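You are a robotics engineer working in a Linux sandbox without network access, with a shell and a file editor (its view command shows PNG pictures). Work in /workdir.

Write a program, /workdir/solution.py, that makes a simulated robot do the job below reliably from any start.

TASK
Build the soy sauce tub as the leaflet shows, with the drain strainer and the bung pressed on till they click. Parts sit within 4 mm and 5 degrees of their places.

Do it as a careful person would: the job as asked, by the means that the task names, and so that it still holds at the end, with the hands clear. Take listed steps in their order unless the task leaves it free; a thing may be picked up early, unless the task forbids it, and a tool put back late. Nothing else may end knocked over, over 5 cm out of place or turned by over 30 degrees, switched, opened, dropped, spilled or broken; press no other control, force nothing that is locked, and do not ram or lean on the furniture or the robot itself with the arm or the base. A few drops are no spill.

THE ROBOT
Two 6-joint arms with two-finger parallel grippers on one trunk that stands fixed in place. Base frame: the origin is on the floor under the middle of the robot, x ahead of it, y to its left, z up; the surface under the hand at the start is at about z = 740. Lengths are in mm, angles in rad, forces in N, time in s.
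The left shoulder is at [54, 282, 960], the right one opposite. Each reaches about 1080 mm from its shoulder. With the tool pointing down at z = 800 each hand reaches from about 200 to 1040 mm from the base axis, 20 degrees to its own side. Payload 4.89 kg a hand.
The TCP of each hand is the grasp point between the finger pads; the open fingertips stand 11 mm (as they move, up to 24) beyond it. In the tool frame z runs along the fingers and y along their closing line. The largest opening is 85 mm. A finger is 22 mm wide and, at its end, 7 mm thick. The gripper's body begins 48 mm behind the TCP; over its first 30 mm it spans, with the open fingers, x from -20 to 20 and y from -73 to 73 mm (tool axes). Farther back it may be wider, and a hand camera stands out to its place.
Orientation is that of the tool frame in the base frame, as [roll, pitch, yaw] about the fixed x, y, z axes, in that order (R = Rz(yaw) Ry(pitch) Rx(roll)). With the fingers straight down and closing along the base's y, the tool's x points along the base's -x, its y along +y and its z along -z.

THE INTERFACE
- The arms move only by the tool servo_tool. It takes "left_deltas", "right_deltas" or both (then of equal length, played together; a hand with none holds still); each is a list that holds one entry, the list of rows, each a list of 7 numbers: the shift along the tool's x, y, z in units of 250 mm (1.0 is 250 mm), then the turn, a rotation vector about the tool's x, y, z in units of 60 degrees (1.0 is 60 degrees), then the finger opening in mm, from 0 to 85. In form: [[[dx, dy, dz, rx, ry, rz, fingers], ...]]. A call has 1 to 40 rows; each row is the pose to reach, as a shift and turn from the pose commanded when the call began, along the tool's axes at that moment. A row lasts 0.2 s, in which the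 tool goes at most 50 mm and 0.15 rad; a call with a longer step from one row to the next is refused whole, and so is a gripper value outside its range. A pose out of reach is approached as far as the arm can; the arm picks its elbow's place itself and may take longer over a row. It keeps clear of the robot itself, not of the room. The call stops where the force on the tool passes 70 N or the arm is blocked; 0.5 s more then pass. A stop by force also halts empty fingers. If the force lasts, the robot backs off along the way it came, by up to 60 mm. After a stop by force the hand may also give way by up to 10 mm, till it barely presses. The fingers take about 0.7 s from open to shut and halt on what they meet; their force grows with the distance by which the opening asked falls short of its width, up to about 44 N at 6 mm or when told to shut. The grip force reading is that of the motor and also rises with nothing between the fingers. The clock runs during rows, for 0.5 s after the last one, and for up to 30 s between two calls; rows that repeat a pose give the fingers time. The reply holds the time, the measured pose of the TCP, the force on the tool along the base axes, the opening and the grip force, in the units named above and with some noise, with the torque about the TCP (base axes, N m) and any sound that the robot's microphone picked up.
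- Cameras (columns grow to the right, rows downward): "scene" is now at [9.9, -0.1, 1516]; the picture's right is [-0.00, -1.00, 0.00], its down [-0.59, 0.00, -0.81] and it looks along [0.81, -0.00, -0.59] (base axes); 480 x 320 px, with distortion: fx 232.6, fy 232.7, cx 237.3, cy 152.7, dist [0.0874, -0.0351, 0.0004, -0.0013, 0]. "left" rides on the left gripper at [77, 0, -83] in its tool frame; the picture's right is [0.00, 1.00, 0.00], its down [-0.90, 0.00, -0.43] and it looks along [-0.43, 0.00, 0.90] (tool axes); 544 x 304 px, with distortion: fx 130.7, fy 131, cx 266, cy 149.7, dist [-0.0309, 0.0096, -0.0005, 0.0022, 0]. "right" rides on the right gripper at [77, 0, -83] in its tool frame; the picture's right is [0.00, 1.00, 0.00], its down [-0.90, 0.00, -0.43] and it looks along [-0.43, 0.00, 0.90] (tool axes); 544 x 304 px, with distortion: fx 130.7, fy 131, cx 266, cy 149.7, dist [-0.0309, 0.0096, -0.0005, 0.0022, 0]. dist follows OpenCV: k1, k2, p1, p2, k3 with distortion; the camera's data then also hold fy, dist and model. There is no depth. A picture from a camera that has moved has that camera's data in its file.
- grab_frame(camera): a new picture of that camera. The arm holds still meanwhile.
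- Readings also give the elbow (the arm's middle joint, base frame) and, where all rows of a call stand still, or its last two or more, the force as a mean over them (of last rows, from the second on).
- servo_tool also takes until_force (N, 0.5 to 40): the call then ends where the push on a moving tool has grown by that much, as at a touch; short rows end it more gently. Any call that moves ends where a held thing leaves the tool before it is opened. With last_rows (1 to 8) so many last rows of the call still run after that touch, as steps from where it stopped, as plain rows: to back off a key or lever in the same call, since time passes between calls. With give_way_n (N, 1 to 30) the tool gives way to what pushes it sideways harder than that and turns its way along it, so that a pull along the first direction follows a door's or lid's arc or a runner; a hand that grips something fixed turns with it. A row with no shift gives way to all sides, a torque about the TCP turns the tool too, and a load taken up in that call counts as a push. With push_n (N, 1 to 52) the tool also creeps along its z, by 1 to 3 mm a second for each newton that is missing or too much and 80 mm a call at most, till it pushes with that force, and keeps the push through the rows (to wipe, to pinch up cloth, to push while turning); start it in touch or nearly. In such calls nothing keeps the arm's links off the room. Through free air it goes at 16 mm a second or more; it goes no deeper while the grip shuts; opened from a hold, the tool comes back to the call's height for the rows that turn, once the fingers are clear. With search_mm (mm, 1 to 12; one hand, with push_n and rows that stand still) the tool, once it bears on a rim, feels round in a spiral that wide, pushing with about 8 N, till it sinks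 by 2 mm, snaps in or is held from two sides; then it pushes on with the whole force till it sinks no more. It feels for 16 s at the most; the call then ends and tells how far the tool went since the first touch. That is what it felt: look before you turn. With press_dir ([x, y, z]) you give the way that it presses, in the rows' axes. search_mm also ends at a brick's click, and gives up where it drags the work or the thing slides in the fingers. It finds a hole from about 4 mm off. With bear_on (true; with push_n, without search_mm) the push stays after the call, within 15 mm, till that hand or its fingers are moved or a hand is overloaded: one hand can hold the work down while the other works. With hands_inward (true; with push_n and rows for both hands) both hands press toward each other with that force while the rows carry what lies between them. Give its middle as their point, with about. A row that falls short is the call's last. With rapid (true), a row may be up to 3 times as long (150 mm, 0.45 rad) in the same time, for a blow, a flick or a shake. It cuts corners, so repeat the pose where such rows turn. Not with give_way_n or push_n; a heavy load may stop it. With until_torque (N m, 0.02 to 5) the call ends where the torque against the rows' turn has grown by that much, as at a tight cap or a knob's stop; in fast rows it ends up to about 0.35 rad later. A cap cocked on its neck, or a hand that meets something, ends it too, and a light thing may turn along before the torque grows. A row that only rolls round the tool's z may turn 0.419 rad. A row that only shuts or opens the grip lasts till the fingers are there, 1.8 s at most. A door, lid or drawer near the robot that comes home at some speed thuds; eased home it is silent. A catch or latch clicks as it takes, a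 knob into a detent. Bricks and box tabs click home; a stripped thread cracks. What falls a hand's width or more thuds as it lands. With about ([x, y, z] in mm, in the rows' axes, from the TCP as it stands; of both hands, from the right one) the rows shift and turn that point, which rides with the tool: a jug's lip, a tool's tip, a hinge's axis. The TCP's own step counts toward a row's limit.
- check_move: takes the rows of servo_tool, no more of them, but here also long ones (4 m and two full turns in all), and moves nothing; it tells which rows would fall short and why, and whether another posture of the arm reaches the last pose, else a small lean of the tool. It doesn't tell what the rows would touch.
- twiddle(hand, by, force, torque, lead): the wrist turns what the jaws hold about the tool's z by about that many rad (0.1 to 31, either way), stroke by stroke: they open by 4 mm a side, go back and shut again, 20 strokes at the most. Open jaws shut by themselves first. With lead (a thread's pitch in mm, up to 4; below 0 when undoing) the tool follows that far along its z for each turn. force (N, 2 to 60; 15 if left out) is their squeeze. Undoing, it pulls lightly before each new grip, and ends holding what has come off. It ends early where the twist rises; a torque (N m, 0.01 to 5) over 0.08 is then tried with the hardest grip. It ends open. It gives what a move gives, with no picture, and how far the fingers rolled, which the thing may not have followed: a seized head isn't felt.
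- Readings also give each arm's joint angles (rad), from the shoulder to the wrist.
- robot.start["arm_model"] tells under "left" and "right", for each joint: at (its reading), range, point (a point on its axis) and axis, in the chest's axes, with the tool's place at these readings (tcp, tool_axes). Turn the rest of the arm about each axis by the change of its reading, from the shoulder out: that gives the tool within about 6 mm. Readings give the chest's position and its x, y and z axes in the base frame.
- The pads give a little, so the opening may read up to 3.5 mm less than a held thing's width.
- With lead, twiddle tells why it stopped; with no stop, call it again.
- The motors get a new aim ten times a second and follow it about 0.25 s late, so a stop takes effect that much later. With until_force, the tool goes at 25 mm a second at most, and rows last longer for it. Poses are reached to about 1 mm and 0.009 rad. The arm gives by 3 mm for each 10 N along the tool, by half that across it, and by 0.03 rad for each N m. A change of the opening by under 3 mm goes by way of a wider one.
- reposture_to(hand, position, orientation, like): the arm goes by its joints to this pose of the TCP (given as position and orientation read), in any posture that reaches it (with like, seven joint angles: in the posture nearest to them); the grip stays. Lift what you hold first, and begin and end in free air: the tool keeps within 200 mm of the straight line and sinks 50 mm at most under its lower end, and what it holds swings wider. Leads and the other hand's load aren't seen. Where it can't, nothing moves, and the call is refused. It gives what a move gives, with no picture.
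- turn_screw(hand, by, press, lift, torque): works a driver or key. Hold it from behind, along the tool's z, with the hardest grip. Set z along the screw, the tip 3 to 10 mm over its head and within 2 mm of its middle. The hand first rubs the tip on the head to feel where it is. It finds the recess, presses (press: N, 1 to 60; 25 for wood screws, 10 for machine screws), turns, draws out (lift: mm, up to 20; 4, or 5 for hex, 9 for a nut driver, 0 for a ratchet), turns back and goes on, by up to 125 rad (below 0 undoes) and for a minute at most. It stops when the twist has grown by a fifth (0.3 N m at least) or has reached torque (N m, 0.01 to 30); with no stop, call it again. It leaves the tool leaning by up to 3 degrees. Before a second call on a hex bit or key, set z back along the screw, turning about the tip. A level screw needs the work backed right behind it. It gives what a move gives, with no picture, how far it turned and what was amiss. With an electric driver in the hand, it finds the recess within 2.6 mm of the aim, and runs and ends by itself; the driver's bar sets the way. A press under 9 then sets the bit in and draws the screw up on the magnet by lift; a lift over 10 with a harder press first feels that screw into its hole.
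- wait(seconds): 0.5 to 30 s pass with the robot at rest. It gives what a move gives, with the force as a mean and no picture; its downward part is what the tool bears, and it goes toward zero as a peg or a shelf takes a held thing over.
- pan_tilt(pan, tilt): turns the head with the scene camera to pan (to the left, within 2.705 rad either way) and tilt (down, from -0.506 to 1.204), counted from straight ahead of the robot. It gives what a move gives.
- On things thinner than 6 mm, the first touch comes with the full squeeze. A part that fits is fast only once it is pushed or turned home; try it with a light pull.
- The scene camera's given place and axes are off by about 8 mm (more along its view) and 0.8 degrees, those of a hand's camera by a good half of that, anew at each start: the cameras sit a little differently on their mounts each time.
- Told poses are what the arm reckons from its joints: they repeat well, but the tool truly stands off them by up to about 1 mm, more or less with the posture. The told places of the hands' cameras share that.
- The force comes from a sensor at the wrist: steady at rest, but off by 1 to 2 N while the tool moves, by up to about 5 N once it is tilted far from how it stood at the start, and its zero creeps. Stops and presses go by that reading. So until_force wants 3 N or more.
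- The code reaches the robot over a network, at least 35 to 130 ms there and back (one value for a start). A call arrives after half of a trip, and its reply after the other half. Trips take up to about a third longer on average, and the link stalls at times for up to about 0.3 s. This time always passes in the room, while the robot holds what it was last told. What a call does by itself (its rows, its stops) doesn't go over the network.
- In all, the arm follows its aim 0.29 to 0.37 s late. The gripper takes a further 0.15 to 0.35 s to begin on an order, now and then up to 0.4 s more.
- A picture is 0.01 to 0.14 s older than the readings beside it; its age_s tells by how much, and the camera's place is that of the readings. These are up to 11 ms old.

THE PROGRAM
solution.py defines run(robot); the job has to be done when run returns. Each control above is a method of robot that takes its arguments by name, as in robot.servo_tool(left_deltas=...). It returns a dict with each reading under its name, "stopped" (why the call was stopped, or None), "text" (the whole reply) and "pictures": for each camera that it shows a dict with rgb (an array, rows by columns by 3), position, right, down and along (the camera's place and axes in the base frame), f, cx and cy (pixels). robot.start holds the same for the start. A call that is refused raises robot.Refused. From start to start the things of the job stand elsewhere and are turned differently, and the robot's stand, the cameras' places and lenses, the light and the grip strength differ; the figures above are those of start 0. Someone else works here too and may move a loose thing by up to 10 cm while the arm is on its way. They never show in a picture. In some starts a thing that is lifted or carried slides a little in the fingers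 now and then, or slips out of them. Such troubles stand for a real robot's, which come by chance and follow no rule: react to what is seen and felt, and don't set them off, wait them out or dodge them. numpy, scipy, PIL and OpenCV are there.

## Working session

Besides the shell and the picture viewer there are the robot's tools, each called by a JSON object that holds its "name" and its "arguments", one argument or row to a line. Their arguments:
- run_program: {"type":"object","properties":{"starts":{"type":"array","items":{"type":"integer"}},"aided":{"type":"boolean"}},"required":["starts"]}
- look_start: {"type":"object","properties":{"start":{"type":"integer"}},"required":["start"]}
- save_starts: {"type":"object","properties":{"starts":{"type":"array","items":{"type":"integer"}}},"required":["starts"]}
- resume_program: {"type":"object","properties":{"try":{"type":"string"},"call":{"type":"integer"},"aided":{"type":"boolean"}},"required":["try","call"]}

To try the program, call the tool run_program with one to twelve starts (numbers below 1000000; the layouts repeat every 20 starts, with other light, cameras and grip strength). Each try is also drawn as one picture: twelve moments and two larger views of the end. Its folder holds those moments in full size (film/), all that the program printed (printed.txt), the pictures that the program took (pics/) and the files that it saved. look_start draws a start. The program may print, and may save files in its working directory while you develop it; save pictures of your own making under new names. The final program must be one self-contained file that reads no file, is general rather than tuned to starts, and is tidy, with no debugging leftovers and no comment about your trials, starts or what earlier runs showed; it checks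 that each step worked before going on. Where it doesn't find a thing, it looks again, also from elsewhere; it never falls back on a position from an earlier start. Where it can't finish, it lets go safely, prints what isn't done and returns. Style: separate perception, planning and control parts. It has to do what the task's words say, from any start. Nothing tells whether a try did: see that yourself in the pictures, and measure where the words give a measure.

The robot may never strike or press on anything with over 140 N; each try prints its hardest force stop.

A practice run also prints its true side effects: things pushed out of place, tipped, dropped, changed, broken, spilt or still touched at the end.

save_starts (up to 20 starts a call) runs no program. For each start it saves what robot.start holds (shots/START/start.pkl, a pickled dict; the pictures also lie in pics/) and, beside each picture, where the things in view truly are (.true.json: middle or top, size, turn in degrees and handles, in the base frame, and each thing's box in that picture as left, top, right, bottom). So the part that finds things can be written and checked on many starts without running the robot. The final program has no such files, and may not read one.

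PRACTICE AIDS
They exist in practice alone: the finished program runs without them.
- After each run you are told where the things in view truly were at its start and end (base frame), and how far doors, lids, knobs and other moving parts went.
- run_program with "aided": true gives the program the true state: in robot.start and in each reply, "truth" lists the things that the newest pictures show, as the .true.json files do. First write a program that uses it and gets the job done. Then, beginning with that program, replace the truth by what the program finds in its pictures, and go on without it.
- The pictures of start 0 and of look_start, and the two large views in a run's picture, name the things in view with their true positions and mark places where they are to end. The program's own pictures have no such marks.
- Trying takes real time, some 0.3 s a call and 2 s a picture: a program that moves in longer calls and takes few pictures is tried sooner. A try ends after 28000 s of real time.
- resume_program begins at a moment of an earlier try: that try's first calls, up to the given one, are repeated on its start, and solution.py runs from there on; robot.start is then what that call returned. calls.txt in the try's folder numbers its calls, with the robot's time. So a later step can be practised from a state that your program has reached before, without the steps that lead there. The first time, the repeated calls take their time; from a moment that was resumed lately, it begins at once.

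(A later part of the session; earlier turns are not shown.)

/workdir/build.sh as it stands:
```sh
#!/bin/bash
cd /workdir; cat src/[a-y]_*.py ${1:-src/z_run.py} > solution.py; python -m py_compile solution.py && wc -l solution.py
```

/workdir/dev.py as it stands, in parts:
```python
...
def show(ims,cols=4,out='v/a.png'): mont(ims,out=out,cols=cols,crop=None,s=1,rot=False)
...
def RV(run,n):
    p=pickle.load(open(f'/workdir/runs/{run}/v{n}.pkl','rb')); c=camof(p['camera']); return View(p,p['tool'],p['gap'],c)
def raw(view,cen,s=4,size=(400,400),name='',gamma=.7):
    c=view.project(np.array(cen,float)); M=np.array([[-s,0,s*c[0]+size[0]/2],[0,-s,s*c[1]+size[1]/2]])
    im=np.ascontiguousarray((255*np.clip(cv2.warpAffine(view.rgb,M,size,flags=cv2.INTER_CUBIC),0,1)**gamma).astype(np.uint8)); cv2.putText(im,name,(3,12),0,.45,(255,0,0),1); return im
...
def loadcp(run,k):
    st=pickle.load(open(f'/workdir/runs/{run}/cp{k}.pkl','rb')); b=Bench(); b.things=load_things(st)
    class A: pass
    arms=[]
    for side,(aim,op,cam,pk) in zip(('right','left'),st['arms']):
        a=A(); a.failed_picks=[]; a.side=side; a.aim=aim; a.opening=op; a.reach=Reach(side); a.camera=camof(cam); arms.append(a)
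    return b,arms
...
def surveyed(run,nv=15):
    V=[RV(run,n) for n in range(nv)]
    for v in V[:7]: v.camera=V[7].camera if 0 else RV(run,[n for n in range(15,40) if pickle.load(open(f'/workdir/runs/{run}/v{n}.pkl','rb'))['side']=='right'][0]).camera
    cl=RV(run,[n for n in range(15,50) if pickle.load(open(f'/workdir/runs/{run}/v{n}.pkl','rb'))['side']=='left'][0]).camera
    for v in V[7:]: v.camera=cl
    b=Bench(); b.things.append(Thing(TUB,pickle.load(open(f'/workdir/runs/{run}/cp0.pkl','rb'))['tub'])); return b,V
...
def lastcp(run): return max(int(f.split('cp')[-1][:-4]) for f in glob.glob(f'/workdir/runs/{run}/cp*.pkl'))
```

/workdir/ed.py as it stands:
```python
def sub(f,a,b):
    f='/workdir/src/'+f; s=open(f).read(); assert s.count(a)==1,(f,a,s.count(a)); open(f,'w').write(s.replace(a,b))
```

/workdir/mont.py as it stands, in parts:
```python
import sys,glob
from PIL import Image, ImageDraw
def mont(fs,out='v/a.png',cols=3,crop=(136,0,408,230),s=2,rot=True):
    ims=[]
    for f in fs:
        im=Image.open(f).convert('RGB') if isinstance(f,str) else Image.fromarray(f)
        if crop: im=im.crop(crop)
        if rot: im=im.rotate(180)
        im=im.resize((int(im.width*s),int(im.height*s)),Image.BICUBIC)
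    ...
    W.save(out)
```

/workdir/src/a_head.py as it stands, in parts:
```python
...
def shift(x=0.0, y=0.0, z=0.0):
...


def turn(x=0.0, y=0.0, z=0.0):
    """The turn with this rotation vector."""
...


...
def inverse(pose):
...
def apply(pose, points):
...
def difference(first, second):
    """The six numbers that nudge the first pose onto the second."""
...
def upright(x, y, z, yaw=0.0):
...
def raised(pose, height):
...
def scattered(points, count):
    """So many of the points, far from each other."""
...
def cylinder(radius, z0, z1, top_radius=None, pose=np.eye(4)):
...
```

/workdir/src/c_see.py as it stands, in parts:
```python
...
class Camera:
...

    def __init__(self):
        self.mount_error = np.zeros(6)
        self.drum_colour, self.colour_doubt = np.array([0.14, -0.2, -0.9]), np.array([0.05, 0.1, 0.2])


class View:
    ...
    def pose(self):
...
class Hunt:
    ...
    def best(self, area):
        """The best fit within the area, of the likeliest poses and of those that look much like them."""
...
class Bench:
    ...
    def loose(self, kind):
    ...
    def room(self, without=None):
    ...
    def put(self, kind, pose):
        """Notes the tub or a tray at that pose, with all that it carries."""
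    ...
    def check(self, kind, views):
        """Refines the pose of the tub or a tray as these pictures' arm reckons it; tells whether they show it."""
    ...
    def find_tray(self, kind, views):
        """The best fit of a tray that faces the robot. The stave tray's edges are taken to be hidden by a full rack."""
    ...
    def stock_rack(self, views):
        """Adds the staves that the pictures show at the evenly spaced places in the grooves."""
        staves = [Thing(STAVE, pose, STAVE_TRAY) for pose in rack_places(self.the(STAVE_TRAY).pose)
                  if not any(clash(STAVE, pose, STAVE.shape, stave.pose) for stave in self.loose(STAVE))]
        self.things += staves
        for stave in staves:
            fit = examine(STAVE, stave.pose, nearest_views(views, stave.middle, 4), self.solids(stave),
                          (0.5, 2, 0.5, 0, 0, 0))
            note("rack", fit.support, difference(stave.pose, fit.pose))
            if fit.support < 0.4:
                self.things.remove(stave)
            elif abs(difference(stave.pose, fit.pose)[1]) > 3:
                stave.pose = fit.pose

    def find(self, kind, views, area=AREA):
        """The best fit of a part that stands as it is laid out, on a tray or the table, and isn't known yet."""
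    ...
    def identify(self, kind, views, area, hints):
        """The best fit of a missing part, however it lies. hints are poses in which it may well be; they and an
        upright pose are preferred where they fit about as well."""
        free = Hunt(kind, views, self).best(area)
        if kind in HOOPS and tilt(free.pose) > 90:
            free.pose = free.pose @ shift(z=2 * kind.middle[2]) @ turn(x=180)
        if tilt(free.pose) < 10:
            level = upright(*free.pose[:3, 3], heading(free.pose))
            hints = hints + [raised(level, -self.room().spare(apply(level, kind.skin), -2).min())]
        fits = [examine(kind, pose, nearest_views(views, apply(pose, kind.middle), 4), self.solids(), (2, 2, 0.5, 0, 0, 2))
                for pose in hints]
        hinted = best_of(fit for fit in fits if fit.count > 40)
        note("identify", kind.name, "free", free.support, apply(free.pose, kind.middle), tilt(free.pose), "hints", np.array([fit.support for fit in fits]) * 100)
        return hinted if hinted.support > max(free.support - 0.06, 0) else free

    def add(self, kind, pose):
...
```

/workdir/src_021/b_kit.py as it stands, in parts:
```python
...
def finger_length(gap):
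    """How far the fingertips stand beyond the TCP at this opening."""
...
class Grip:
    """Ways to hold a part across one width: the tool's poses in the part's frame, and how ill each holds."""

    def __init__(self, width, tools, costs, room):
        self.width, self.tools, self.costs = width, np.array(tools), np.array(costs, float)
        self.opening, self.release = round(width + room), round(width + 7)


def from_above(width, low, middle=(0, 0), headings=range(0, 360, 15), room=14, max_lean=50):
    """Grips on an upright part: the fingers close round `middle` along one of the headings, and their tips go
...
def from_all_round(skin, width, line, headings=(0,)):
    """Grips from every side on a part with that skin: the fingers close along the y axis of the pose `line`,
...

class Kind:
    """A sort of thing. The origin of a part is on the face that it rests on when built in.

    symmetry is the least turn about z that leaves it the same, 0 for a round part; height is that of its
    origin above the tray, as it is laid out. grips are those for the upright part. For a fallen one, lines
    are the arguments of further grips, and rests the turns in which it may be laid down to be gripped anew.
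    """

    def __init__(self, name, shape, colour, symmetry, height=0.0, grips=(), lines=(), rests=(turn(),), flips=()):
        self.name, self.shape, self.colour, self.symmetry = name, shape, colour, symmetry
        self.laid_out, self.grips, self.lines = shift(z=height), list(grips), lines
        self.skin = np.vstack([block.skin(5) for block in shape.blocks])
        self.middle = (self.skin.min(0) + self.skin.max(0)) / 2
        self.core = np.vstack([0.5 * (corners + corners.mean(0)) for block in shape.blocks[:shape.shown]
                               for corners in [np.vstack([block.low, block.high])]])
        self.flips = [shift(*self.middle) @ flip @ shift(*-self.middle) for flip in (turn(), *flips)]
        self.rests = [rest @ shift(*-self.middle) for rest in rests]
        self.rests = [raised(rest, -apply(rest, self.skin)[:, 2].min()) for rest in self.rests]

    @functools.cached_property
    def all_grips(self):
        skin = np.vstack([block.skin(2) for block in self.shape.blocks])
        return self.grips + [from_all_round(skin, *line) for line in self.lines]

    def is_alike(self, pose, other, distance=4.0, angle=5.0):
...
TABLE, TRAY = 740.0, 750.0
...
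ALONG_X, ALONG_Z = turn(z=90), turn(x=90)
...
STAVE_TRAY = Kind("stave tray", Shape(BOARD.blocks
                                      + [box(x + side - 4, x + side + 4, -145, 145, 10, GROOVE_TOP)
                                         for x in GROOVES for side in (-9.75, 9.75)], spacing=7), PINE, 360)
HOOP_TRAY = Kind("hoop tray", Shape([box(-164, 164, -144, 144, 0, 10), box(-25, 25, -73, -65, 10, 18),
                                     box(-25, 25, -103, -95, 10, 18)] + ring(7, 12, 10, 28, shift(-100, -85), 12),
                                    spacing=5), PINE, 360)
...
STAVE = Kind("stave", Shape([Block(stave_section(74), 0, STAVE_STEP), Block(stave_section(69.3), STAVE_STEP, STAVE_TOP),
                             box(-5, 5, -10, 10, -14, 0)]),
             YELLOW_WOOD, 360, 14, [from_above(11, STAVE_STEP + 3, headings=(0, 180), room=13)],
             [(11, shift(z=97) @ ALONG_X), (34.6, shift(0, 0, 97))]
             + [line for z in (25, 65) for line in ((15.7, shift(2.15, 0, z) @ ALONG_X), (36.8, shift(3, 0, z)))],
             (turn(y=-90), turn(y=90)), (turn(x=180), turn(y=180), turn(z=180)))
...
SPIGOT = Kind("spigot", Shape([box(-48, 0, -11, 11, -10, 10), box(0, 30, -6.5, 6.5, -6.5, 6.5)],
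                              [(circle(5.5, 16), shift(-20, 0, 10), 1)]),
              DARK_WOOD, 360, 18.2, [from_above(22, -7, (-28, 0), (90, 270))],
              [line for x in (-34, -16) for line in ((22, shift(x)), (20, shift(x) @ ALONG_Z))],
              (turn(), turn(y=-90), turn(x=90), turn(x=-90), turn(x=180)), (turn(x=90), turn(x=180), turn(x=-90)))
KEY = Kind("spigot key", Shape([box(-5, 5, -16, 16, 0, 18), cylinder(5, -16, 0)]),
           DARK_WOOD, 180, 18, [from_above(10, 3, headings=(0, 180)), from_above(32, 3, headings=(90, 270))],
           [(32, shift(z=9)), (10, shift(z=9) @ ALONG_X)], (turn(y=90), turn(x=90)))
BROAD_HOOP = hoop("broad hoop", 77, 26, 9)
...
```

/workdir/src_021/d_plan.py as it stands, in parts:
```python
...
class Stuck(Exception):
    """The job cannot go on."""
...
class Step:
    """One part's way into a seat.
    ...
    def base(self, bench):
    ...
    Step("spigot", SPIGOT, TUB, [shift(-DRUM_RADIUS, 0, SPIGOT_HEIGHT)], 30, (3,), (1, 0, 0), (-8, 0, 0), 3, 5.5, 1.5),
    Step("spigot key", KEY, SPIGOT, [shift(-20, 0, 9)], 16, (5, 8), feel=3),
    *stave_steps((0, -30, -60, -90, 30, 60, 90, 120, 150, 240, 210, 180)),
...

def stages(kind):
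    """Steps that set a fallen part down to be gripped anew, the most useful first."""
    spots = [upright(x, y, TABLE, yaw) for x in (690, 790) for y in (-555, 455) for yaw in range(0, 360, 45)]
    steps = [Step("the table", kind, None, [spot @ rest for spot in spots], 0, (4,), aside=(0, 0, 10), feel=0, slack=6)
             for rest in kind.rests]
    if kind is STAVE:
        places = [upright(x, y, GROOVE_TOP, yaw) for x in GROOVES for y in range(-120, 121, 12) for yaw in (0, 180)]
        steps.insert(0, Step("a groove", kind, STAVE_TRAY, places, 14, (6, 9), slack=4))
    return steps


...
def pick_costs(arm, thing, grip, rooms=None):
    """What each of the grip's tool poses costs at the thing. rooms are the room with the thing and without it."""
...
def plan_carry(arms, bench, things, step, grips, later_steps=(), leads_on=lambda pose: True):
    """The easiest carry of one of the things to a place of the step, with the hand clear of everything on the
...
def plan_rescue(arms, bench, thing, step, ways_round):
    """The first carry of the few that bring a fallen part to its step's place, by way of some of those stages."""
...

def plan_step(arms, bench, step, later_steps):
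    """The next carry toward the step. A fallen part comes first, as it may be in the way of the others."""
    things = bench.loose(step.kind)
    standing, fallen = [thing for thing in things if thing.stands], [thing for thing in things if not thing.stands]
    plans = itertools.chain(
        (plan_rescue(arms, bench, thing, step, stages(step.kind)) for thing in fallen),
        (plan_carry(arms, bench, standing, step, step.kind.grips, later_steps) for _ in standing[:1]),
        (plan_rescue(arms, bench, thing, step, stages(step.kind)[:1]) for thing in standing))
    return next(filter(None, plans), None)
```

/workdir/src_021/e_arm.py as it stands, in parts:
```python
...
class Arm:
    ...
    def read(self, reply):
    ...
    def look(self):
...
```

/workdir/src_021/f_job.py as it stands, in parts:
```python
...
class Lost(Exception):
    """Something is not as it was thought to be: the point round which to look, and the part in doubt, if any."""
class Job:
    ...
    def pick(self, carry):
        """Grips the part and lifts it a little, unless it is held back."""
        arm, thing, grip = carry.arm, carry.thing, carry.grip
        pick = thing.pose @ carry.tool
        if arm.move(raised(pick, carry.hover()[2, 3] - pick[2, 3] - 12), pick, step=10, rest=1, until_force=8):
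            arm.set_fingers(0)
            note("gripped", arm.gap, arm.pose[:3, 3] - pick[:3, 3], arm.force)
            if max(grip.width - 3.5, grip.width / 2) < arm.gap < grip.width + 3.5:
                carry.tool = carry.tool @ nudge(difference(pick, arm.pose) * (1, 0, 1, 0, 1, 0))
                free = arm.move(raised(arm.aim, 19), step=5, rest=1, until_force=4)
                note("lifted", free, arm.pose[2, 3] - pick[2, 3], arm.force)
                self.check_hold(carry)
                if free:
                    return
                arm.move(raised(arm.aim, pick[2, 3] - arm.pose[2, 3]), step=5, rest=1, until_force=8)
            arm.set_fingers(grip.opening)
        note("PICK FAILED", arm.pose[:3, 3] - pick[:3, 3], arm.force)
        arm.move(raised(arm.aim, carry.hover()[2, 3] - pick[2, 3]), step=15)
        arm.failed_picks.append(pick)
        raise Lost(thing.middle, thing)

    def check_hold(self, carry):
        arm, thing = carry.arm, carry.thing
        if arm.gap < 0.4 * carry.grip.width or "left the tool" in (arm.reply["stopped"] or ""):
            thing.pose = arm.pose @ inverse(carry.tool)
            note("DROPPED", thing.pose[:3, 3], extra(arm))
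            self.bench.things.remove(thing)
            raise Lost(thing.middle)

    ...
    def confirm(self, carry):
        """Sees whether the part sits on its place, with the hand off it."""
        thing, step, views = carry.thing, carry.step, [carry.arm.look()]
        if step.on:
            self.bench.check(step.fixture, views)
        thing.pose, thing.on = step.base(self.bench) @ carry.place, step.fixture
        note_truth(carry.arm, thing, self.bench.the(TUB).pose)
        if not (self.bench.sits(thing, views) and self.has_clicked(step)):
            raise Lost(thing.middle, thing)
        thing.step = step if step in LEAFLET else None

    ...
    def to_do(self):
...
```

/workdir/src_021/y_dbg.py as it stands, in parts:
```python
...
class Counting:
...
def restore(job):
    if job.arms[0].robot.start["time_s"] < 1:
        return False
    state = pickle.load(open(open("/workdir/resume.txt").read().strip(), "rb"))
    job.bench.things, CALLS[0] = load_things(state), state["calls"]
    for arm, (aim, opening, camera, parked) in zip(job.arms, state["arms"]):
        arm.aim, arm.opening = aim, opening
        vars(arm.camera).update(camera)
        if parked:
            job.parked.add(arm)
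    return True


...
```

View /workdir/v/a.png

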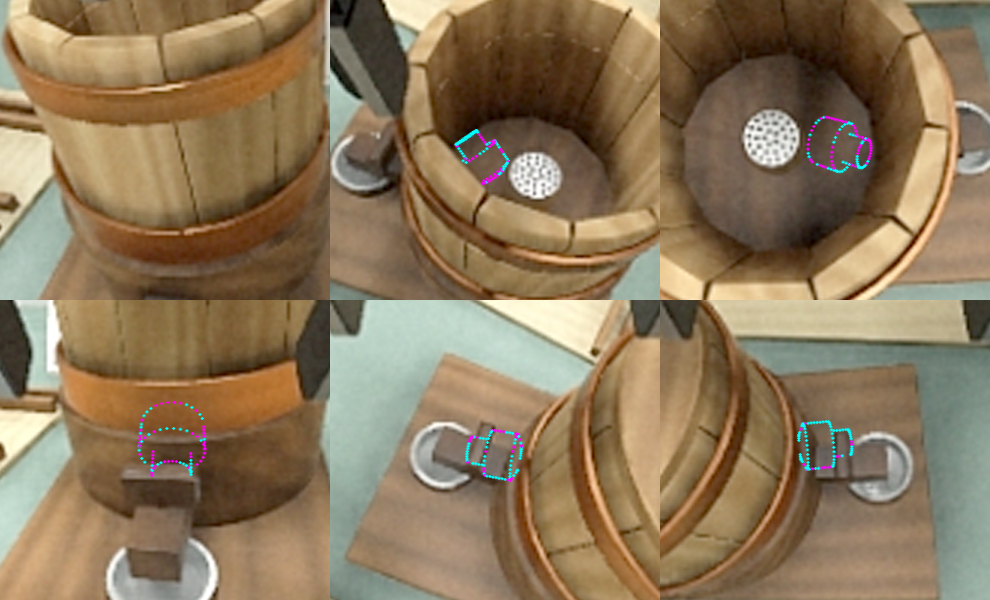

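```bash
cd /workdir; python - <<'E'
from ed import sub
sub('b_kit.py','''    """Ways to hold a part across one width: the tool's poses in the part's frame, and how ill each holds."""

    def __init__(self, width, tools, costs, room):
        self.width, self.tools, self.costs = width, np.array(tools), np.array(costs, float)
        self.opening, self.release = round(width + room), round(width + 7)
''','''    """Ways to hold a part across one width: the tool's poses in the part's frame, and how ill each holds.
    Fingers that hold the part stop at the gap `least` or before."""

    def __init__(self, width, tools, costs, room, least=None):
        self.width, self.tools, self.costs = width, np.array(tools), np.array(costs, float)
        self.opening, self.release = round(width + room), round(width + 7)
        self.least = least or max(width - 3.5, width / 2)
''')
sub('b_kit.py','''class Kind:
''','''def rough_grips(kind, pose):
    """Grips from above on a part at that pose, which needn't be square to its faces: it may turn as the fingers
    close. The places where the two pads bear have to lie about opposite each other."""
    skin, found = apply(pose, kind.fine_skin), {}
    ways = [turn(z=yaw) @ turn(y=180 + lean) @ turn(x=cant)
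            for yaw in HALF_ROUND for lean in range(-45, 46, 15) for cant in (-15, 0, 15)]
    for spot, way in itertools.product(apply(pose, scattered(kind.core, 16)), ways):
        local = (skin - spot) @ way[:3, :3]
        local = local[np.all(np.abs(local) < (11, 40, 35), 1)]
        for depth in (1, 6):
            between = local[local[:, 2] < depth]
            if len(between) < 20:
                continue
            low, high = between[:, 1].min(), between[:, 1].max()
            first, second = between[between[:, 1] < low + 1.2][:, ::2], between[between[:, 1] > high - 1.2][:, ::2]
            slant = np.linalg.norm(np.maximum(0, np.maximum(first.min(0) - second.max(0), second.min(0) - first.max(0))))
            width = 4 * int((high - low) / 4 + 0.9)
            if slant < 0.4 * width and width < 60 and all(np.any((np.abs(pad[:, 0]) < 8) & (pad[:, 1] < depth - 4))
                                                          for pad in (first, second)):
                tool = inverse(pose) @ shift(*spot) @ way @ shift(0, (low + high) / 2, depth - finger_length(width))
                cost = 50 + 60 * slant / width - depth + np.linalg.norm(spot - apply(pose, kind.middle)) / 5
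                found.setdefault(width, []).extend([(tool, cost), (tool @ turn(z=180), cost)])
    return [Grip(width, *zip(*options), 10, min(4, width / 3)) for width, options in found.items()]


class Kind:
''')
sub('b_kit.py','''        self.rests = [rest @ shift(*-self.middle) for rest in rests]
        self.rests = [raised(rest, -apply(rest, self.skin)[:, 2].min()) for rest in self.rests]

    @functools.cached_property
    def all_grips(self):
        skin = np.vstack([block.skin(2) for block in self.shape.blocks])
        return self.grips + [from_all_round(skin, *line) for line in self.lines]
''','''        self.rests = [self.resting(rest) for rest in rests]

    @functools.cached_property
    def fine_skin(self):
        return np.vstack([block.skin(2) for block in self.shape.blocks])

    @functools.cached_property
    def all_grips(self):
        return self.grips + [from_all_round(self.fine_skin, *line) for line in self.lines]

    def resting(self, pose):
        """The pose, shifted so that the part's middle is over the origin and its lowest point at height 0."""
        centred = shift(*-apply(pose, self.middle)) @ pose
        return raised(centred, -apply(centred, self.skin)[:, 2].min())
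''')
sub('d_plan.py','''def stages(kind):
    """Steps that set a fallen part down to be gripped anew, the most useful first."""
    spots = [upright(x, y, TABLE, yaw) for x in (690, 790) for y in (-555, 455) for yaw in range(0, 360, 45)]
    steps = [Step("the table", kind, None, [spot @ rest for spot in spots], 0, (4,), aside=(0, 0, 10), feel=0, slack=6)
             for rest in kind.rests]
''','''FREE_SPOTS = [upright(x, y, TABLE, yaw) for x in (690, 790) for y in (-555, 455) for yaw in range(0, 360, 45)]


def laying_down(kind, rest, doubt=0):
    """The step that lays a part on a free spot of the table; in the hand, it may hang lower or higher by `doubt`."""
    return Step("the table", kind, None, [spot @ rest for spot in FREE_SPOTS], 0, (4,), aside=(0, 0, 10 + doubt), feel=0,
                slack=6 + doubt, beyond=8 + doubt)


def stages(kind):
    """Steps that set a fallen part down to be gripped anew, the most useful first."""
    steps = [laying_down(kind, rest) for rest in kind.rests]
''')
sub('d_plan.py','''def plan_step(arms, bench, step, later_steps):''','''def plan_clearing(arms, bench, thing):
    """A carry that takes a part out of a tight place with any grip at all and lays it down as flat as it can."""
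    kind = thing.kind
    if any(np.linalg.norm((thing.middle - spot[:3, 3])[:2]) < 25 for spot in FREE_SPOTS):
        return None
    grips = kind.all_grips + rough_grips(kind, thing.pose)
    rests = [kind.resting(turn(*lean) @ thing.pose) for lean in ((0, 0), (30, 0), (-30, 0), (0, 30), (0, -30))]
    rests.sort(key=lambda rest: apply(rest, kind.middle)[2])
    return next(filter(None, (plan_carry(arms, bench, [thing], laying_down(kind, rest, 25), grips) for rest in rests)), None)


def plan_step(arms, bench, step, later_steps):''')
sub('d_plan.py','''        (plan_rescue(arms, bench, thing, step, stages(step.kind)) for thing in fallen),
        (plan_carry(arms, bench, standing, step, step.kind.grips, later_steps) for _ in standing[:1]),
        (plan_rescue(arms, bench, thing, step, stages(step.kind)[:1]) for thing in standing))
''','''        (plan_rescue(arms, bench, thing, step, stages(step.kind)) for thing in fallen),
        (plan_clearing(arms, bench, thing) for thing in fallen),
        (plan_carry(arms, bench, standing, step, step.kind.grips, later_steps) for _ in standing[:1]),
        (plan_rescue(arms, bench, thing, step, stages(step.kind)[:1]) for thing in standing),
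        (plan_clearing(arms, bench, thing) for thing in standing))
''')
sub('f_job.py','if max(grip.width - 3.5, grip.width / 2) < arm.gap < grip.width + 3.5:','if grip.least < arm.gap < grip.width + 3.5:')
sub('f_job.py','if arm.gap < 0.4 * carry.grip.width or','if arm.gap < min(0.4 * carry.grip.width, carry.grip.least) or')
E
cat > /tmp/u.py <<'E'
exec(open('/workdir/dev.py').read())
for run,k,kind in (('021_start21',16,STAVE),('021_start23',None,SPIGOT),('021_start27',None,KEY)):
    k=k or lastcp(run); b,arms=loadcp(run,k)
    th=[t for t in b.loose(kind) if not t.stands][0]; print(run)
    rooms=(b.room(),b.room(th)); t=time.time(); G=rough_grips(kind,th.pose); print('%.1fs'%(time.time()-t))
    for g in G:
        print('  w',g.width,len(g.tools),[ (np.isfinite(pick_costs(a,th,g)).sum(), np.isfinite(pick_costs(a,th,g,rooms)).sum()) for a in arms])
    t=time.time(); c=plan_clearing(arms,b,th); print('  plan',c and (c.arm.side,c.grip.width,apply(c.tool,(0,0,20)),c.tool[:3,1],(th.pose@c.tool)[:3,2],c.place[:3,3]),'%.1fs'%(time.time()-t))
E
python /tmp/u.py | sed 's/np.int64//g'
```

```text
021_start21
0.8s
  w 52 720 [((292), (0)), ((235), (0))]
  w 48 646 [((282), (0)), ((183), (0))]
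  w 44 134 [((45), (0)), ((42), (0))]
  w 24 184 [((74), (0)), ((34), (0))]
  w 20 432 [((200), (1)), ((268), (9))]
  w 12 48 [((32), (0)), ((38), (4))]
  w 16 194 [((134), (0)), ((166), (6))]
  w 28 16 [((6), (0)), ((0), (0))]
  w 56 238 [((132), (0)), ((102), (0))]
  plan ('left', 20, array([ 0.02,  7.52, -2.65]), array([ 0.96, -0.01, -0.27]), array([ 0.25, -0.07, -0.97]), array([676.16, 501.02, 757.65])) 1.5s
021_start23
0.6s
  w 56 830 [((680), (12)), ((504), (4))]
  w 52 602 [((516), (4)), ((398), (0))]
  w 48 384 [((317), (0)), ((150), (0))]
  w 36 154 [((154), (2)), ((66), (2))]
  w 28 502 [((502), (2)), ((191), (0))]
  w 32 312 [((312), (2)), ((147), (0))]
  w 24 248 [((245), (0)), ((138), (0))]
  w 40 34 [((34), (6)), ((21), (6))]
  w 16 120 [((120), (6)), ((39), (0))]
  w 20 204 [((190), (0)), ((46), (0))]
  w 44 20 [((20), (0)), ((16), (0))]
  plan ('right', 56, array([-25.49,   3.49,  -0.62]), array([0.86, 0.51, 0.1 ]), array([ 0.,  0., -1.]), array([ 689.89, -563.96,  757.2 ])) 1.4s
021_start27
0.6s
  w 36 2368 [((1652), (17)), ((1467), (13))]
  w 40 4862 [((4710), (32)), ((2857), (32))]
  w 28 66 [((64), (0)), ((41), (0))]
  w 12 92 [((20), (0)), ((4), (0))]
  w 20 26 [((26), (0)), ((12), (0))]
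  w 24 6 [((6), (0)), ((4), (0))]
  w 32 16 [((16), (0)), ((10), (0))]
  plan ('right', 40, array([-1.82, -0.23,  1.89]), array([-0.08, -0.15, -0.99]), array([-0.,  0., -1.]), array([ 690.8 , -555.59,  746.88])) 1.8s
```

```bash
cd /workdir; python - <<'E'
from ed import sub
sub('b_kit.py','''                cost = 50 + 60 * slant / width - depth + np.linalg.norm(spot - apply(pose, kind.middle)) / 5
''','''                cost = (50 + 60 * slant / width + 200 / np.sqrt(min(len(first), len(second)))
                        + np.linalg.norm(spot - apply(pose, kind.middle)) / 5)
''')
sub('c_see.py','''    def __init__(self):
        self.things = []
''','''    def __init__(self):
        self.things, self.missed = [], []
''')
sub('c_see.py','''        upright pose are preferred where they fit about as well."""''','''        upright pose are preferred where they fit about as well. It counts for less where a pick came to nothing."""''')
sub('c_see.py','''        return hinted if hinted.support > max(free.support - 0.06, 0) else free
''','''        best = hinted if hinted.support > max(free.support - 0.06, 0) else free
        best.support *= 0.9 ** sum(thing.kind is kind and np.linalg.norm(thing.middle - apply(best.pose, kind.middle)) < 12
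                                   for thing in self.missed)
        return best
''')
sub('f_job.py','''        if fit.support < 0.4:
            arm.failed_picks.append(thing.pose @ carry.tool)
            raise Lost(thing.middle, thing)
''','''        if fit.support < 0.4:
            raise self.miss(carry)
''')
sub('f_job.py','''        arm.failed_picks.append(pick)
        raise Lost(thing.middle, thing)
''','''        raise self.miss(carry)

    def miss(self, carry):
        """Notes a pick that came to nothing, so that another grip or another place is preferred next time."""
        carry.arm.failed_picks.append(carry.thing.pose @ carry.tool)
        self.bench.missed.append(carry.thing)
        return Lost(carry.thing.middle, carry.thing)
''')
E
python /tmp/u.py | grep plan; ./build.sh; for r in 21 23 27; do grep "^checkpoint" runs/021_start$r/log.txt | sed -n '5,6p;17p' | tr '\n' ' '; echo; done; echo /workdir/runs/021_start23/cp4.pkl > resume.txt; ls runs/021_start23 | grep -v "^v\|^cp"; ls inject_on_resume
```

```text
  plan ('left', 20, array([ 0.02,  7.52, -2.65]), array([ 0.96, -0.01, -0.27]), array([ 0.25, -0.07, -0.97]), array([676.16, 501.02, 757.65])) 1.5s
  plan ('right', 16, array([23.86,  0.01,  5.09]), array([0.09, 0.99, 0.1 ]), array([-0.47,  0.29, -0.84]), array([ 689.89, -563.96,  757.2 ])) 1.2s
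  plan ('right', 40, array([-1.82, -0.23,  1.89]), array([-0.08, -0.15, -0.99]), array([-0.,  0., -1.]), array([ 690.8 , -555.59,  746.88])) 1.7s
2113 solution.py
checkpoint 4 call 110 checkpoint 5 call 122 checkpoint 16 call 306 
checkpoint 4 call 112 
checkpoint 4 call 100 checkpoint 5 call 125 
calls.txt
film
film.png
log.txt
pics
printed.txt
solution.pyls: cannot access 'inject_on_resume': No such file or directory
```

```bash
cd /workdir; python - <<'E'
from ed import sub
sub('y_dbg.py','''    state = pickle.load(open(open("/workdir/resume.txt").read().strip(), "rb"))
''','''    states = [pickle.load(open(path, "rb")) for path in open("/workdir/resume.txt").read().split()]
    state = min(states, key=lambda s: sum(np.linalg.norm(difference(a.pose, b[0])) for a, b in zip(job.arms, s["arms"])))
''')
E
./build.sh; printf "/workdir/runs/021_start23/cp4.pkl\n/workdir/runs/021_start27/cp5.pkl\n/workdir/runs/021_start21/cp16.pkl\n" > resume.txt
cat > x/until.py <<'E'


def run(robot):
    """goes on for two leaflet steps only"""
    job = Job(Counting(robot))
    plain, left = job.advance, []

    def advance():
        left.append(len(job.to_do()))
        if left[0] - left[-1] >= 1:
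            raise Stuck("enough")
        plain()

    job.advance = advance
    job.run()
E
./build.sh x/until.py
```

```text
2114 solution.py
2125 solution.py
```

{"name": "resume_program", "arguments": {
  "try": "021_start23",
  "call": 112
}}

```text
start 23: the program ran to its end; ended at 279 s after 30 calls; force stops 0; side effects: none; picture: runs/022_start23/film.png
truly, at the start (base frame, mm): tub bottom middle [805.0, -55.0, 780.0], turned -99.0 degrees; stave middle [820.0, 355.0, 812.0], turned -90.0 degrees; stave middle [820.0, 307.0, 812.0], turned -90.0 degrees; stave middle [820.0, 259.0, 812.0], turned -90.0 degrees; stave middle [820.0, 211.0, 812.0], turned -90.0 degrees; stave middle [820.0, 163.0, 812.0], turned -90.0 degrees; stave middle [820.0, 115.0, 812.0], turned -90.0 degrees; stave middle [915.0, 355.0, 812.0], turned -90.0 degrees; stave middle [915.0, 307.0, 812.0], turned -90.0 degrees; stave middle [915.0, 259.0, 812.0], turned -90.0 degrees; stave middle [915.0, 211.0, 812.0], turned -90.0 degrees; stave middle [915.0, 163.0, 812.0], turned -90.0 degrees; stave middle [915.0, 115.0, 812.0], turned -90.0 degrees; broad hoop middle [871.0, -263.0, 763.0], turned -90.0 degrees; narrow hoop middle [701.0, -263.0, 758.0], turned -90.0 degrees; drip dish middle [738.0, 135.0, 757.0], turned -90.0 degrees
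truly, at the end (base frame, mm): tub bottom middle [806.0, -56.0, 780.0], turned -99.0 degrees; stave middle [820.0, 355.0, 812.0], turned -90.0 degrees; stave middle [820.0, 307.0, 812.0], turned -90.0 degrees; stave middle [820.0, 259.0, 812.0], turned -90.0 degrees; stave middle [820.0, 211.0, 812.0], turned -90.0 degrees; stave middle [820.0, 163.0, 812.0], turned -90.0 degrees; stave middle [820.0, 115.0, 812.0], turned -90.0 degrees; stave middle [915.0, 355.0, 812.0], turned -90.0 degrees; stave middle [915.0, 307.0, 812.0], turned -90.0 degrees; stave middle [915.0, 259.0, 812.0], turned -90.0 degrees; stave middle [915.0, 211.0, 812.0], turned -90.0 degrees; stave middle [915.0, 163.0, 812.0], turned -90.0 degrees; stave middle [915.0, 115.0, 812.0], turned -90.0 degrees; broad hoop middle [871.0, -263.0, 763.0], turned -90.0 degrees; narrow hoop middle [701.0, -263.0, 758.0], turned -90.0 degrees; drip dish middle [719.0, -43.0, 763.0], turned -95.0 degrees
Stopped: enough. Not done: spigot key, stave 1, stave 2, stave 3, stave 4, stave 5, stave 6, stave 7, stave 8, stave 9, stave 10, stave 11, stave 12, broad hoop, narrow hoop, lid, bung.
```

{"name": "resume_program", "arguments": {
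  "try": "021_start27",
  "call": 125
}}

```text
start 27: the program ran to its end; ended at 331 s after 36 calls; force stops 0; side effects: none; picture: runs/023_start27/film.png
truly, at the start (base frame, mm): tub bottom middle [838.0, -63.0, 780.0], turned -96.0 degrees; stave middle [820.0, 355.0, 812.0], turned -90.0 degrees; stave middle [820.0, 307.0, 812.0], turned -90.0 degrees; stave middle [820.0, 259.0, 812.0], turned -90.0 degrees; stave middle [820.0, 211.0, 812.0], turned -90.0 degrees; stave middle [820.0, 163.0, 812.0], turned -90.0 degrees; stave middle [820.0, 115.0, 812.0], turned -90.0 degrees; stave middle [915.0, 355.0, 812.0], turned -90.0 degrees; stave middle [915.0, 307.0, 812.0], turned -90.0 degrees; stave middle [915.0, 259.0, 812.0], turned -90.0 degrees; stave middle [915.0, 211.0, 812.0], turned -90.0 degrees; stave middle [915.0, 163.0, 812.0], turned -90.0 degrees; stave middle [915.0, 115.0, 812.0], turned -90.0 degrees; broad hoop middle [871.0, -263.0, 763.0], turned -90.0 degrees; narrow hoop middle [701.0, -263.0, 758.0], turned -90.0 degrees; drip dish middle [738.0, 135.0, 757.0], turned -90.0 degrees
truly, at the end (base frame, mm): tub bottom middle [839.0, -63.0, 780.0], turned -96.0 degrees; stave middle [820.0, 355.0, 812.0], turned -90.0 degrees; stave middle [820.0, 307.0, 812.0], turned -90.0 degrees; stave middle [820.0, 259.0, 812.0], turned -90.0 degrees; stave middle [820.0, 211.0, 812.0], turned -90.0 degrees; stave middle [820.0, 163.0, 812.0], turned -90.0 degrees; stave middle [820.0, 115.0, 812.0], turned -90.0 degrees; stave middle [915.0, 355.0, 812.0], turned -90.0 degrees; stave middle [915.0, 307.0, 812.0], turned -90.0 degrees; stave middle [915.0, 259.0, 812.0], turned -90.0 degrees; stave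 middle [915.0, 211.0, 812.0], turned -90.0 degrees; stave middle [915.0, 163.0, 812.0], turned -90.0 degrees; stave middle [915.0, 115.0, 812.0], turned -90.0 degrees; broad hoop middle [871.0, -263.0, 763.0], turned -90.0 degrees; narrow hoop middle [701.0, -263.0, 758.0], turned -90.0 degrees; drip dish middle [751.0, -53.0, 763.0], turned -97.0 degrees
Stopped: enough. Not done: stave 1, stave 2, stave 3, stave 4, stave 5, stave 6, stave 7, stave 8, stave 9, stave 10, stave 11, stave 12, broad hoop, narrow hoop, lid, bung.
```

{"name": "resume_program", "arguments": {
  "try": "021_start21",
  "call": 306
}}

```text
start 21: the program ran to its end; ended at 720 s after 49 calls; force stops 0; side effects: none; picture: runs/024_start21/film.png
truly, at the start (base frame, mm): tub bottom middle [809.0, -21.0, 780.0], turned -92.0 degrees; stave middle [820.0, 355.0, 812.0], turned -90.0 degrees; stave middle [820.0, 307.0, 812.0], turned -90.0 degrees; stave middle [820.0, 259.0, 812.0], turned -90.0 degrees; stave middle [820.0, 211.0, 812.0], turned -90.0 degrees; stave middle [820.0, 163.0, 812.0], turned -90.0 degrees; stave middle [820.0, 115.0, 812.0], turned -90.0 degrees; stave middle [915.0, 355.0, 812.0], turned -90.0 degrees; stave middle [915.0, 307.0, 812.0], turned -90.0 degrees; stave middle [915.0, 259.0, 812.0], turned -90.0 degrees; stave middle [915.0, 211.0, 812.0], turned -90.0 degrees; stave middle [915.0, 163.0, 812.0], turned -90.0 degrees; stave middle [915.0, 115.0, 812.0], turned -90.0 degrees; broad hoop middle [871.0, -263.0, 763.0], turned -90.0 degrees; narrow hoop middle [701.0, -263.0, 758.0], turned -90.0 degrees; drip dish middle [738.0, 135.0, 757.0], turned -90.0 degrees
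truly, at the end (base frame, mm): tub bottom middle [811.0, -20.0, 780.0], turned -92.0 degrees; stave middle [913.0, -24.0, 860.0], turned -92.0 degrees; stave middle [820.0, 354.0, 812.0], turned -88.0 degrees; stave middle [845.0, -87.0, 860.0], turned 177.0 degrees; stave middle [820.0, 211.0, 812.0], turned -90.0 degrees; stave middle [878.0, -80.0, 860.0], turned -152.0 degrees; stave middle [903.0, -56.0, 860.0], turned -122.0 degrees; stave middle [915.0, 355.0, 812.0], turned -90.0 degrees; stave middle [915.0, 307.0, 812.0], turned -90.0 degrees; stave middle [915.0, 259.0, 812.0], turned -90.0 degrees; stave middle [915.0, 211.0, 812.0], turned -90.0 degrees; stave middle [905.0, 9.0, 860.0], turned -63.0 degrees; stave middle [915.0, 115.0, 812.0], turned -90.0 degrees; broad hoop middle [871.0, -263.0, 763.0], turned -90.0 degrees; narrow hoop middle [701.0, -263.0, 758.0], turned -90.0 degrees; drip dish middle [723.0, -18.0, 763.0], turned -117.0 degrees
Stopped: enough. Not done: stave 6, stave 7, stave 8, stave 9, stave 10, stave 11, stave 12, broad hoop, narrow hoop, lid, bung.
```

```bash
cd /workdir
for r in 022_start23 023_start27 024_start21; do echo "-- $r"; grep -v "^  view\|^found\|^checkpoint\|^tub\|^follow\|^in hand\|^identify" runs/$r/log.txt | sed -E 's/ +/ /g; s/\[ /[/g' | cut -c1-120 | head -34; done
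```

```text
-- 022_start23
== the table right [748.9 -175. ] 38.14 16 216.40
before pick 0.69 166 [0.2 -0.5 0. 0.6 -0.3 -0.9]
gripped 13.60 [0. -0.8 0.8] [-1.8 -1. 0. ]
lifted True 18.64 [-1.5 -0.1 -2. ]
mouth 4 [0.1 0.3 0.4] [-1.2 0.5 -0.7]
push 4 -6.01 [0. 0.1 -6. ] [-0.3 0.6 -0.9]
after spigot 0.68 156 [-1.9 -0.2 -0.2 1.3 -0.6 0.9]
== spigot right [689.8 -562.1] 0.00 22 239.70
before pick 0.46 146 [-2.6 0.4 0.2 -0. -0.4 0.9]
gripped 23.90 [0.5 -0.4 2.1] [-0.4 0.2 3.7]
lifted True 18.85 [-0.6 0.2 -1.9]
SLID? 0.72 [0.8 -0.2 -5.9 0.7 6.3 0.3]
mouth 4 [-0.1 -0.4 -1.6] [-0.8 0.9 -0.5]
push 3 28.60 [-28.5 2.7 -1.2] [0.1 0.1 -1. ]
push 3 28.50 [-28.4 2.7 -1.2] [-0.4 0.2 -0.7]
STOP stopped in row 2 (right hand): it sank and bears again, or is held from two sides; the commanded pose is now the me
SEARCH [0.8 -1.8 0.1] [-0.9 0.9 -0.8] the right tool went since the first touch: [29.3, -4.7, 1.3] | stopped in row 2 (r
push 3 -0.93 [0.7 -1.8 0.1] [-0.9 1. -0.7]
after spigot 0.91 117 [-1. -0.5 -0.3 0.3 -0.6 0.4]
-- 023_start27
== the table right [726.2 -157.3] 94.93 40 248.60
before pick 0.72 100 [-0.1 0.4 -0.8 0.1 1.6 -0.2]
gripped 36.40 [0.4 -0.2 -0.1] [0.2 0.4 0.2]
lifted True 19.24 [0.4 0.5 -0.4]
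SLID? 0.51 [0.3 -2.5 0.4 -0.1 0.3 2. ]
mouth 4 [-0.1 -0.2 -0.2] [1.3 0.5 -0.4]
push 4 -0.32 [-0.3 0. -0.3] [0.5 0.7 -0.3]
after spigot key 0.70 115 [0.8 0.1 -0.2 -1.9 -0.7 0.4]
== spigot key right [690.8 -555.6] 60.00 32 271.30
before pick 0.63 100 [0.2 -0.5 4. -5.7 0.1 -0.1]
gripped 32.00 [0.7 0.1 -0.1] [-1.6 0.7 -1.9]
lifted True 18.29 [-1.2 0.9 -2.5]
SLID? 0.76 [3.3 -0.5 -17. 0.1 -11.1 0.5]
SLID? 0.55 [-3.2 -0.5 0.3 -0.4 9. -0. ]
mouth 4 [0. 0.6 0.3] [0. 0.4 -3.6]
push 5 4.81 [0.1 1.1 4.8] [-2.1 1.9 -2.7]
push 8 3.91 [-0.5 0.6 3.9] [-2. 0.5 -1.2]
push 8 3.81 [-0.6 0.7 3.8] [-3.4 1.3 -2.4]
STOP stopped in row 2 (right hand): it sank and bears again, or is held from two sides; the commanded pose is now the me
SEARCH [-5.3 1. -6. ] [-0.5 0.4 -2.1] the right tool went since the first touch: [-4.9, 0.1, -9.9] | stopped in row 2 (r
push 5 -6.50 [-5.4 1. -6.5] [-0.7 0.6 -0.1]
after spigot key 0.59 71 [0.6 0.1 0.8 -0.8 -0.9 -0.9]
-- 024_start21
== the table left [902.9 16.4] 86.77 20 621.20
before pick 0.85 151 [-0.2 -0.4 0.1 -0.5 -0.1 -0.6]
gripped 16.70 [-0.3 -0.4 0.6] [-0.7 1.3 -0.1]
lifted True 19.52 [-1.5 0.4 -1.6]
SLID? 0.68 [-0.2 3.2 -1. -10.7 5.3 1.9]
mouth 4 [-0.2 -0.2 0.4] [-0.6 -0.4 0.2]
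push 4 2.75 [-0. -0.4 2.7] [-0.4 -0.6 0.6]
push 4 2.65 [0.1 -0.4 2.6] [-0.5 -0.5 1.3]
after stave 0.80 138 [-1.6 0.8 1.9 0.4 6.5 -1.3]
searched stave 0.90 [696.9 455.6 757.3] 89.78 23.84 3
== stave 5 left [675.5 498.7] 40.00 15.70 685.90
before pick 0.99 100 [-0.3 -0.7 0.7 -0.7 0.3 0.2]
gripped 15.70 [-0.2 0.7 -0. ] [0.1 0.4 0.6]
lifted True 18.67 [0.1 -0.1 -0.6]
SLID? 0.57 [-0.5 0.5 0.9 -1.5 0.5 0.1]
mouth 4 [-0.4 0.1 -0.1] [-1.6 0.8 -0.6]
push 10 1.26 [0. 0.4 1.3] [-1.9 0.7 -0.4]
push 16 0.76 [-0.3 0.8 0.8] [-3.7 3.2 14. ]
push 16 -5.94 [0. 0.3 -5.9] [-3.7 1. 17.8]
after stave 0.76 233 [0.1 -0.1 0.4 -0.6 0.2 -0.8]
```

```bash
cd /workdir; grep -n "view\|^==\|in hand\|SLID" runs/023_start27/log.txt | cut -c1-90| sed -E 's/ +/ /g'; cat > /tmp/u.py <<'E'
exec(open('/workdir/dev.py').read())
run='023_start27'; ims=[]
n=len(glob.glob(f'/workdir/runs/{run}/v*.pkl'))
for k in range(n):
    v=RV(run,k); ims.append(raw(v,apply(v.tool,(0,0,35)),3.5,(300,300),str(k)))
show(ims,4)
E
python /tmp/u.py
```

```text
2:== the table right [ 726.2 -157.3] 94.93 40 248.60
3: view 0 252.90
7: view 1 263.70
8:in hand 0.51 [ 0.3 -2.5 0.4 -0.1 0.3 2. ]
9:SLID? 0.51 [ 0.3 -2.5 0.4 -0.1 0.3 2. ]
12: view 2 271.30
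15:== spigot key right [ 690.8 -555.6] 60.00 32 271.30
16: view 3 275.60
20: view 4 290.60
21:in hand 0.49 [0.1 0.1 2.9 0. 0.8 0. ]
22:SLID? 0.76 [ 3.3 -0.5 -17. 0.1 -11.1 0.5]
24: view 5 292.70
25:in hand 0.66 [ 4.3 -0.2 3.3 -0. -6.1 0.1]
27: view 6 294.20
28:in hand 0.43 [ 4.3 0.1 4.3 0.1 -4.2 -0. ]
29:SLID? 0.55 [-3.2 -0.5 0.3 -0.4 9. -0. ]
38: view 7 322.90
```

View /workdir/v/a.png

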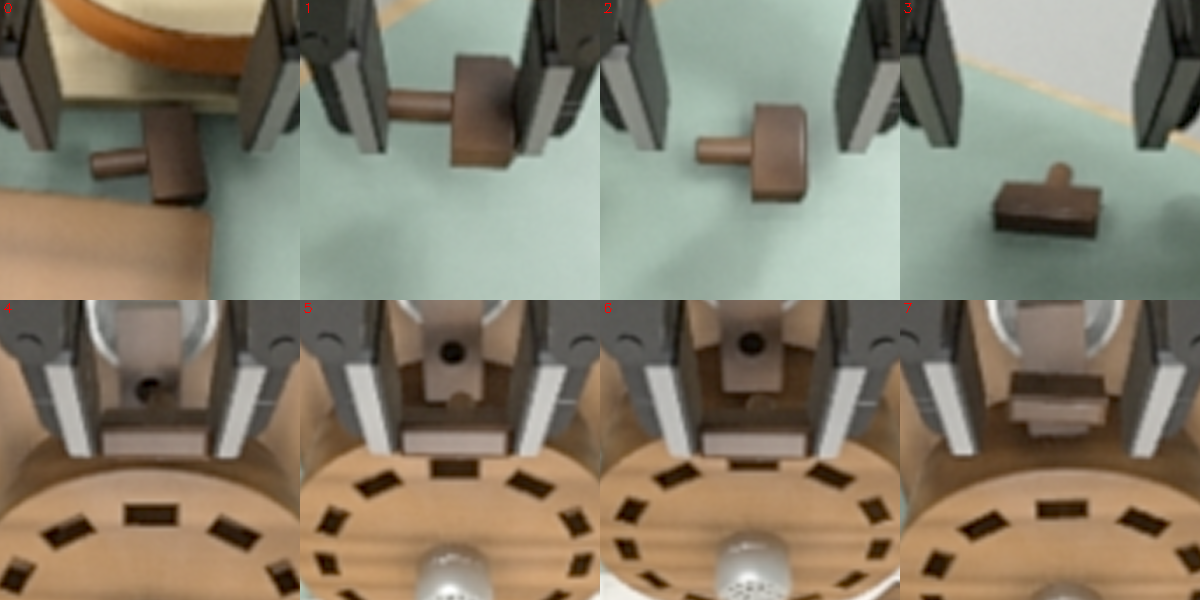

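```bash
cd /workdir; python - <<'E'
from ed import sub
sub('b_kit.py','cylinder(5, -16, 0)]','cylinder(4.8, -18, 0)]')
sub('b_kit.py','[(32, shift(z=9)), (10, shift(z=9) @ ALONG_X)]','[(32, shift(z=9)), (10, shift(z=9) @ ALONG_X)]')
sub('d_plan.py','[shift(-20, 0, 9)], 16, (5, 8), feel=3)','[shift(-20, 0, 9)], 18, (5, 8), feel=3)')
sub('f_job.py','''        """Sees whether the part sits on its place, with the hand off it."""
        thing, step, views = carry.thing, carry.step, [carry.arm.look()]
        if step.on:
            self.bench.check(step.fixture, views)
        thing.pose, thing.on = step.base(self.bench) @ carry.place, step.fixture
''','''        """Sees whether the part sits on its place, with the hand off it. One that was laid on the table may
        have rolled or tipped, and is looked for anew."""
        thing, step = carry.thing, carry.step
        if step.on is None:
            raise Lost(thing.middle, thing)
        views = [carry.arm.look()]
        self.bench.check(step.fixture, views)
        thing.pose, thing.on = step.base(self.bench) @ carry.place, step.fixture
''')
E
./build.sh; cat > /tmp/u.py <<'E'
exec(open('/workdir/dev.py').read())
b,V=surveyed('018_start3')
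for k in (STAVE_TRAY,HOOP_TRAY): b.put(k,b.find_tray(k,V).pose)
f=b.find(KEY,V); print(f.support,f.pose[:3,3])
E
python /tmp/u.py; cat sim.py | head -40
```

```text
2117 solution.py
0.7847533632286996 [ 686.27 -410.23  767.71]
"""planning check with a kinematic robot and true positions"""
import os,sys,time,json; sys.path.insert(0,'/workdir'); from fake import Fake
import glob
for f in sorted(glob.glob('/workdir/src/[a-z]_*.py')): exec(compile(open(f).read(),f,'exec'))
LOG=[]
note=lambda *a:LOG.append(a); keep_view=checkpoint=note_truth=sabotage=lambda *a:None; fit_shape=lambda s,v,p,*a,**k:Fit(p,1)
examine=lambda k,p,*a:Fit(p,1); examine_held=examine; Bench.check=Bench.sits=Job.has_clicked=lambda *a:True; Arm.look=lambda s:None
_pc=plan_step
def plan_step(*a):
    global CUR,SLOW; t=time.time(); CUR=_pc(*a); SLOW=max(SLOW,time.time()-t); return CUR
_sf=Arm.set_fingers
def sf(s,o): _sf(s,o); s.gap=max(o,CUR.grip.width)
Arm.set_fingers=sf; Job.check_hold=lambda *a:None
_seat=Job.seat
def seat(s,c):
    r=_seat(s,c); c.arm.move(c.stations(s.bench)[2]); return r
Job.seat=seat
def oracle(st):
    t=json.load(open(f'/workdir/shots/{st}/pics/000_scene.true.json'))['things'][0]
    tub=upright(*t['centre'][:2],740,t['yaw']+90)@shift(36); tray=upright(788,235,740)
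    T=[Thing(TUB,tub),Thing(STAVE_TRAY,tray),Thing(HOOP_TRAY,upright(788,-325,740)),Thing(STRAINER,upright(903.7,-413.3,750)),Thing(DISH,upright(738,135,750)),Thing(SPIGOT,upright(788.3,-381.3,768.2,90)),Thing(KEY,upright(688,-410,768)),
       Thing(BROAD_HOOP,upright(871,-263,750)),Thing(NARROW_HOOP,upright(701,-263,750)),Thing(LID,upright(698.6,294.8,757)),Thing(BUNG,upright(663,165,764))]
    return T+[Thing(STAVE,p,STAVE_TRAY) for p in rack_places(tray)]
if __name__=='__main__':
  for st in map(int,sys.argv[1:]):
    T=oracle(st); tub=T[0].pose
    def survey(s): s.bench.things=T
    Job.survey=survey; r=Fake(st); LOG.clear(); SLOW=0; t0=time.process_time(); run(r)
    print(st,tub[:2,3],'%.0f'%heading(tub),'sim %.0f cpu %.0f slowest %.1f'%(r.t,time.process_time()-t0,SLOW),' '.join('%s%.0f'%(l[2][0],l[4])+('(%d%d)'%(l[3][0]>860,round((l[3][1]-115)/48)) if 'stave' in l[1] else '') for l in LOG if l[0]=='=='))
```

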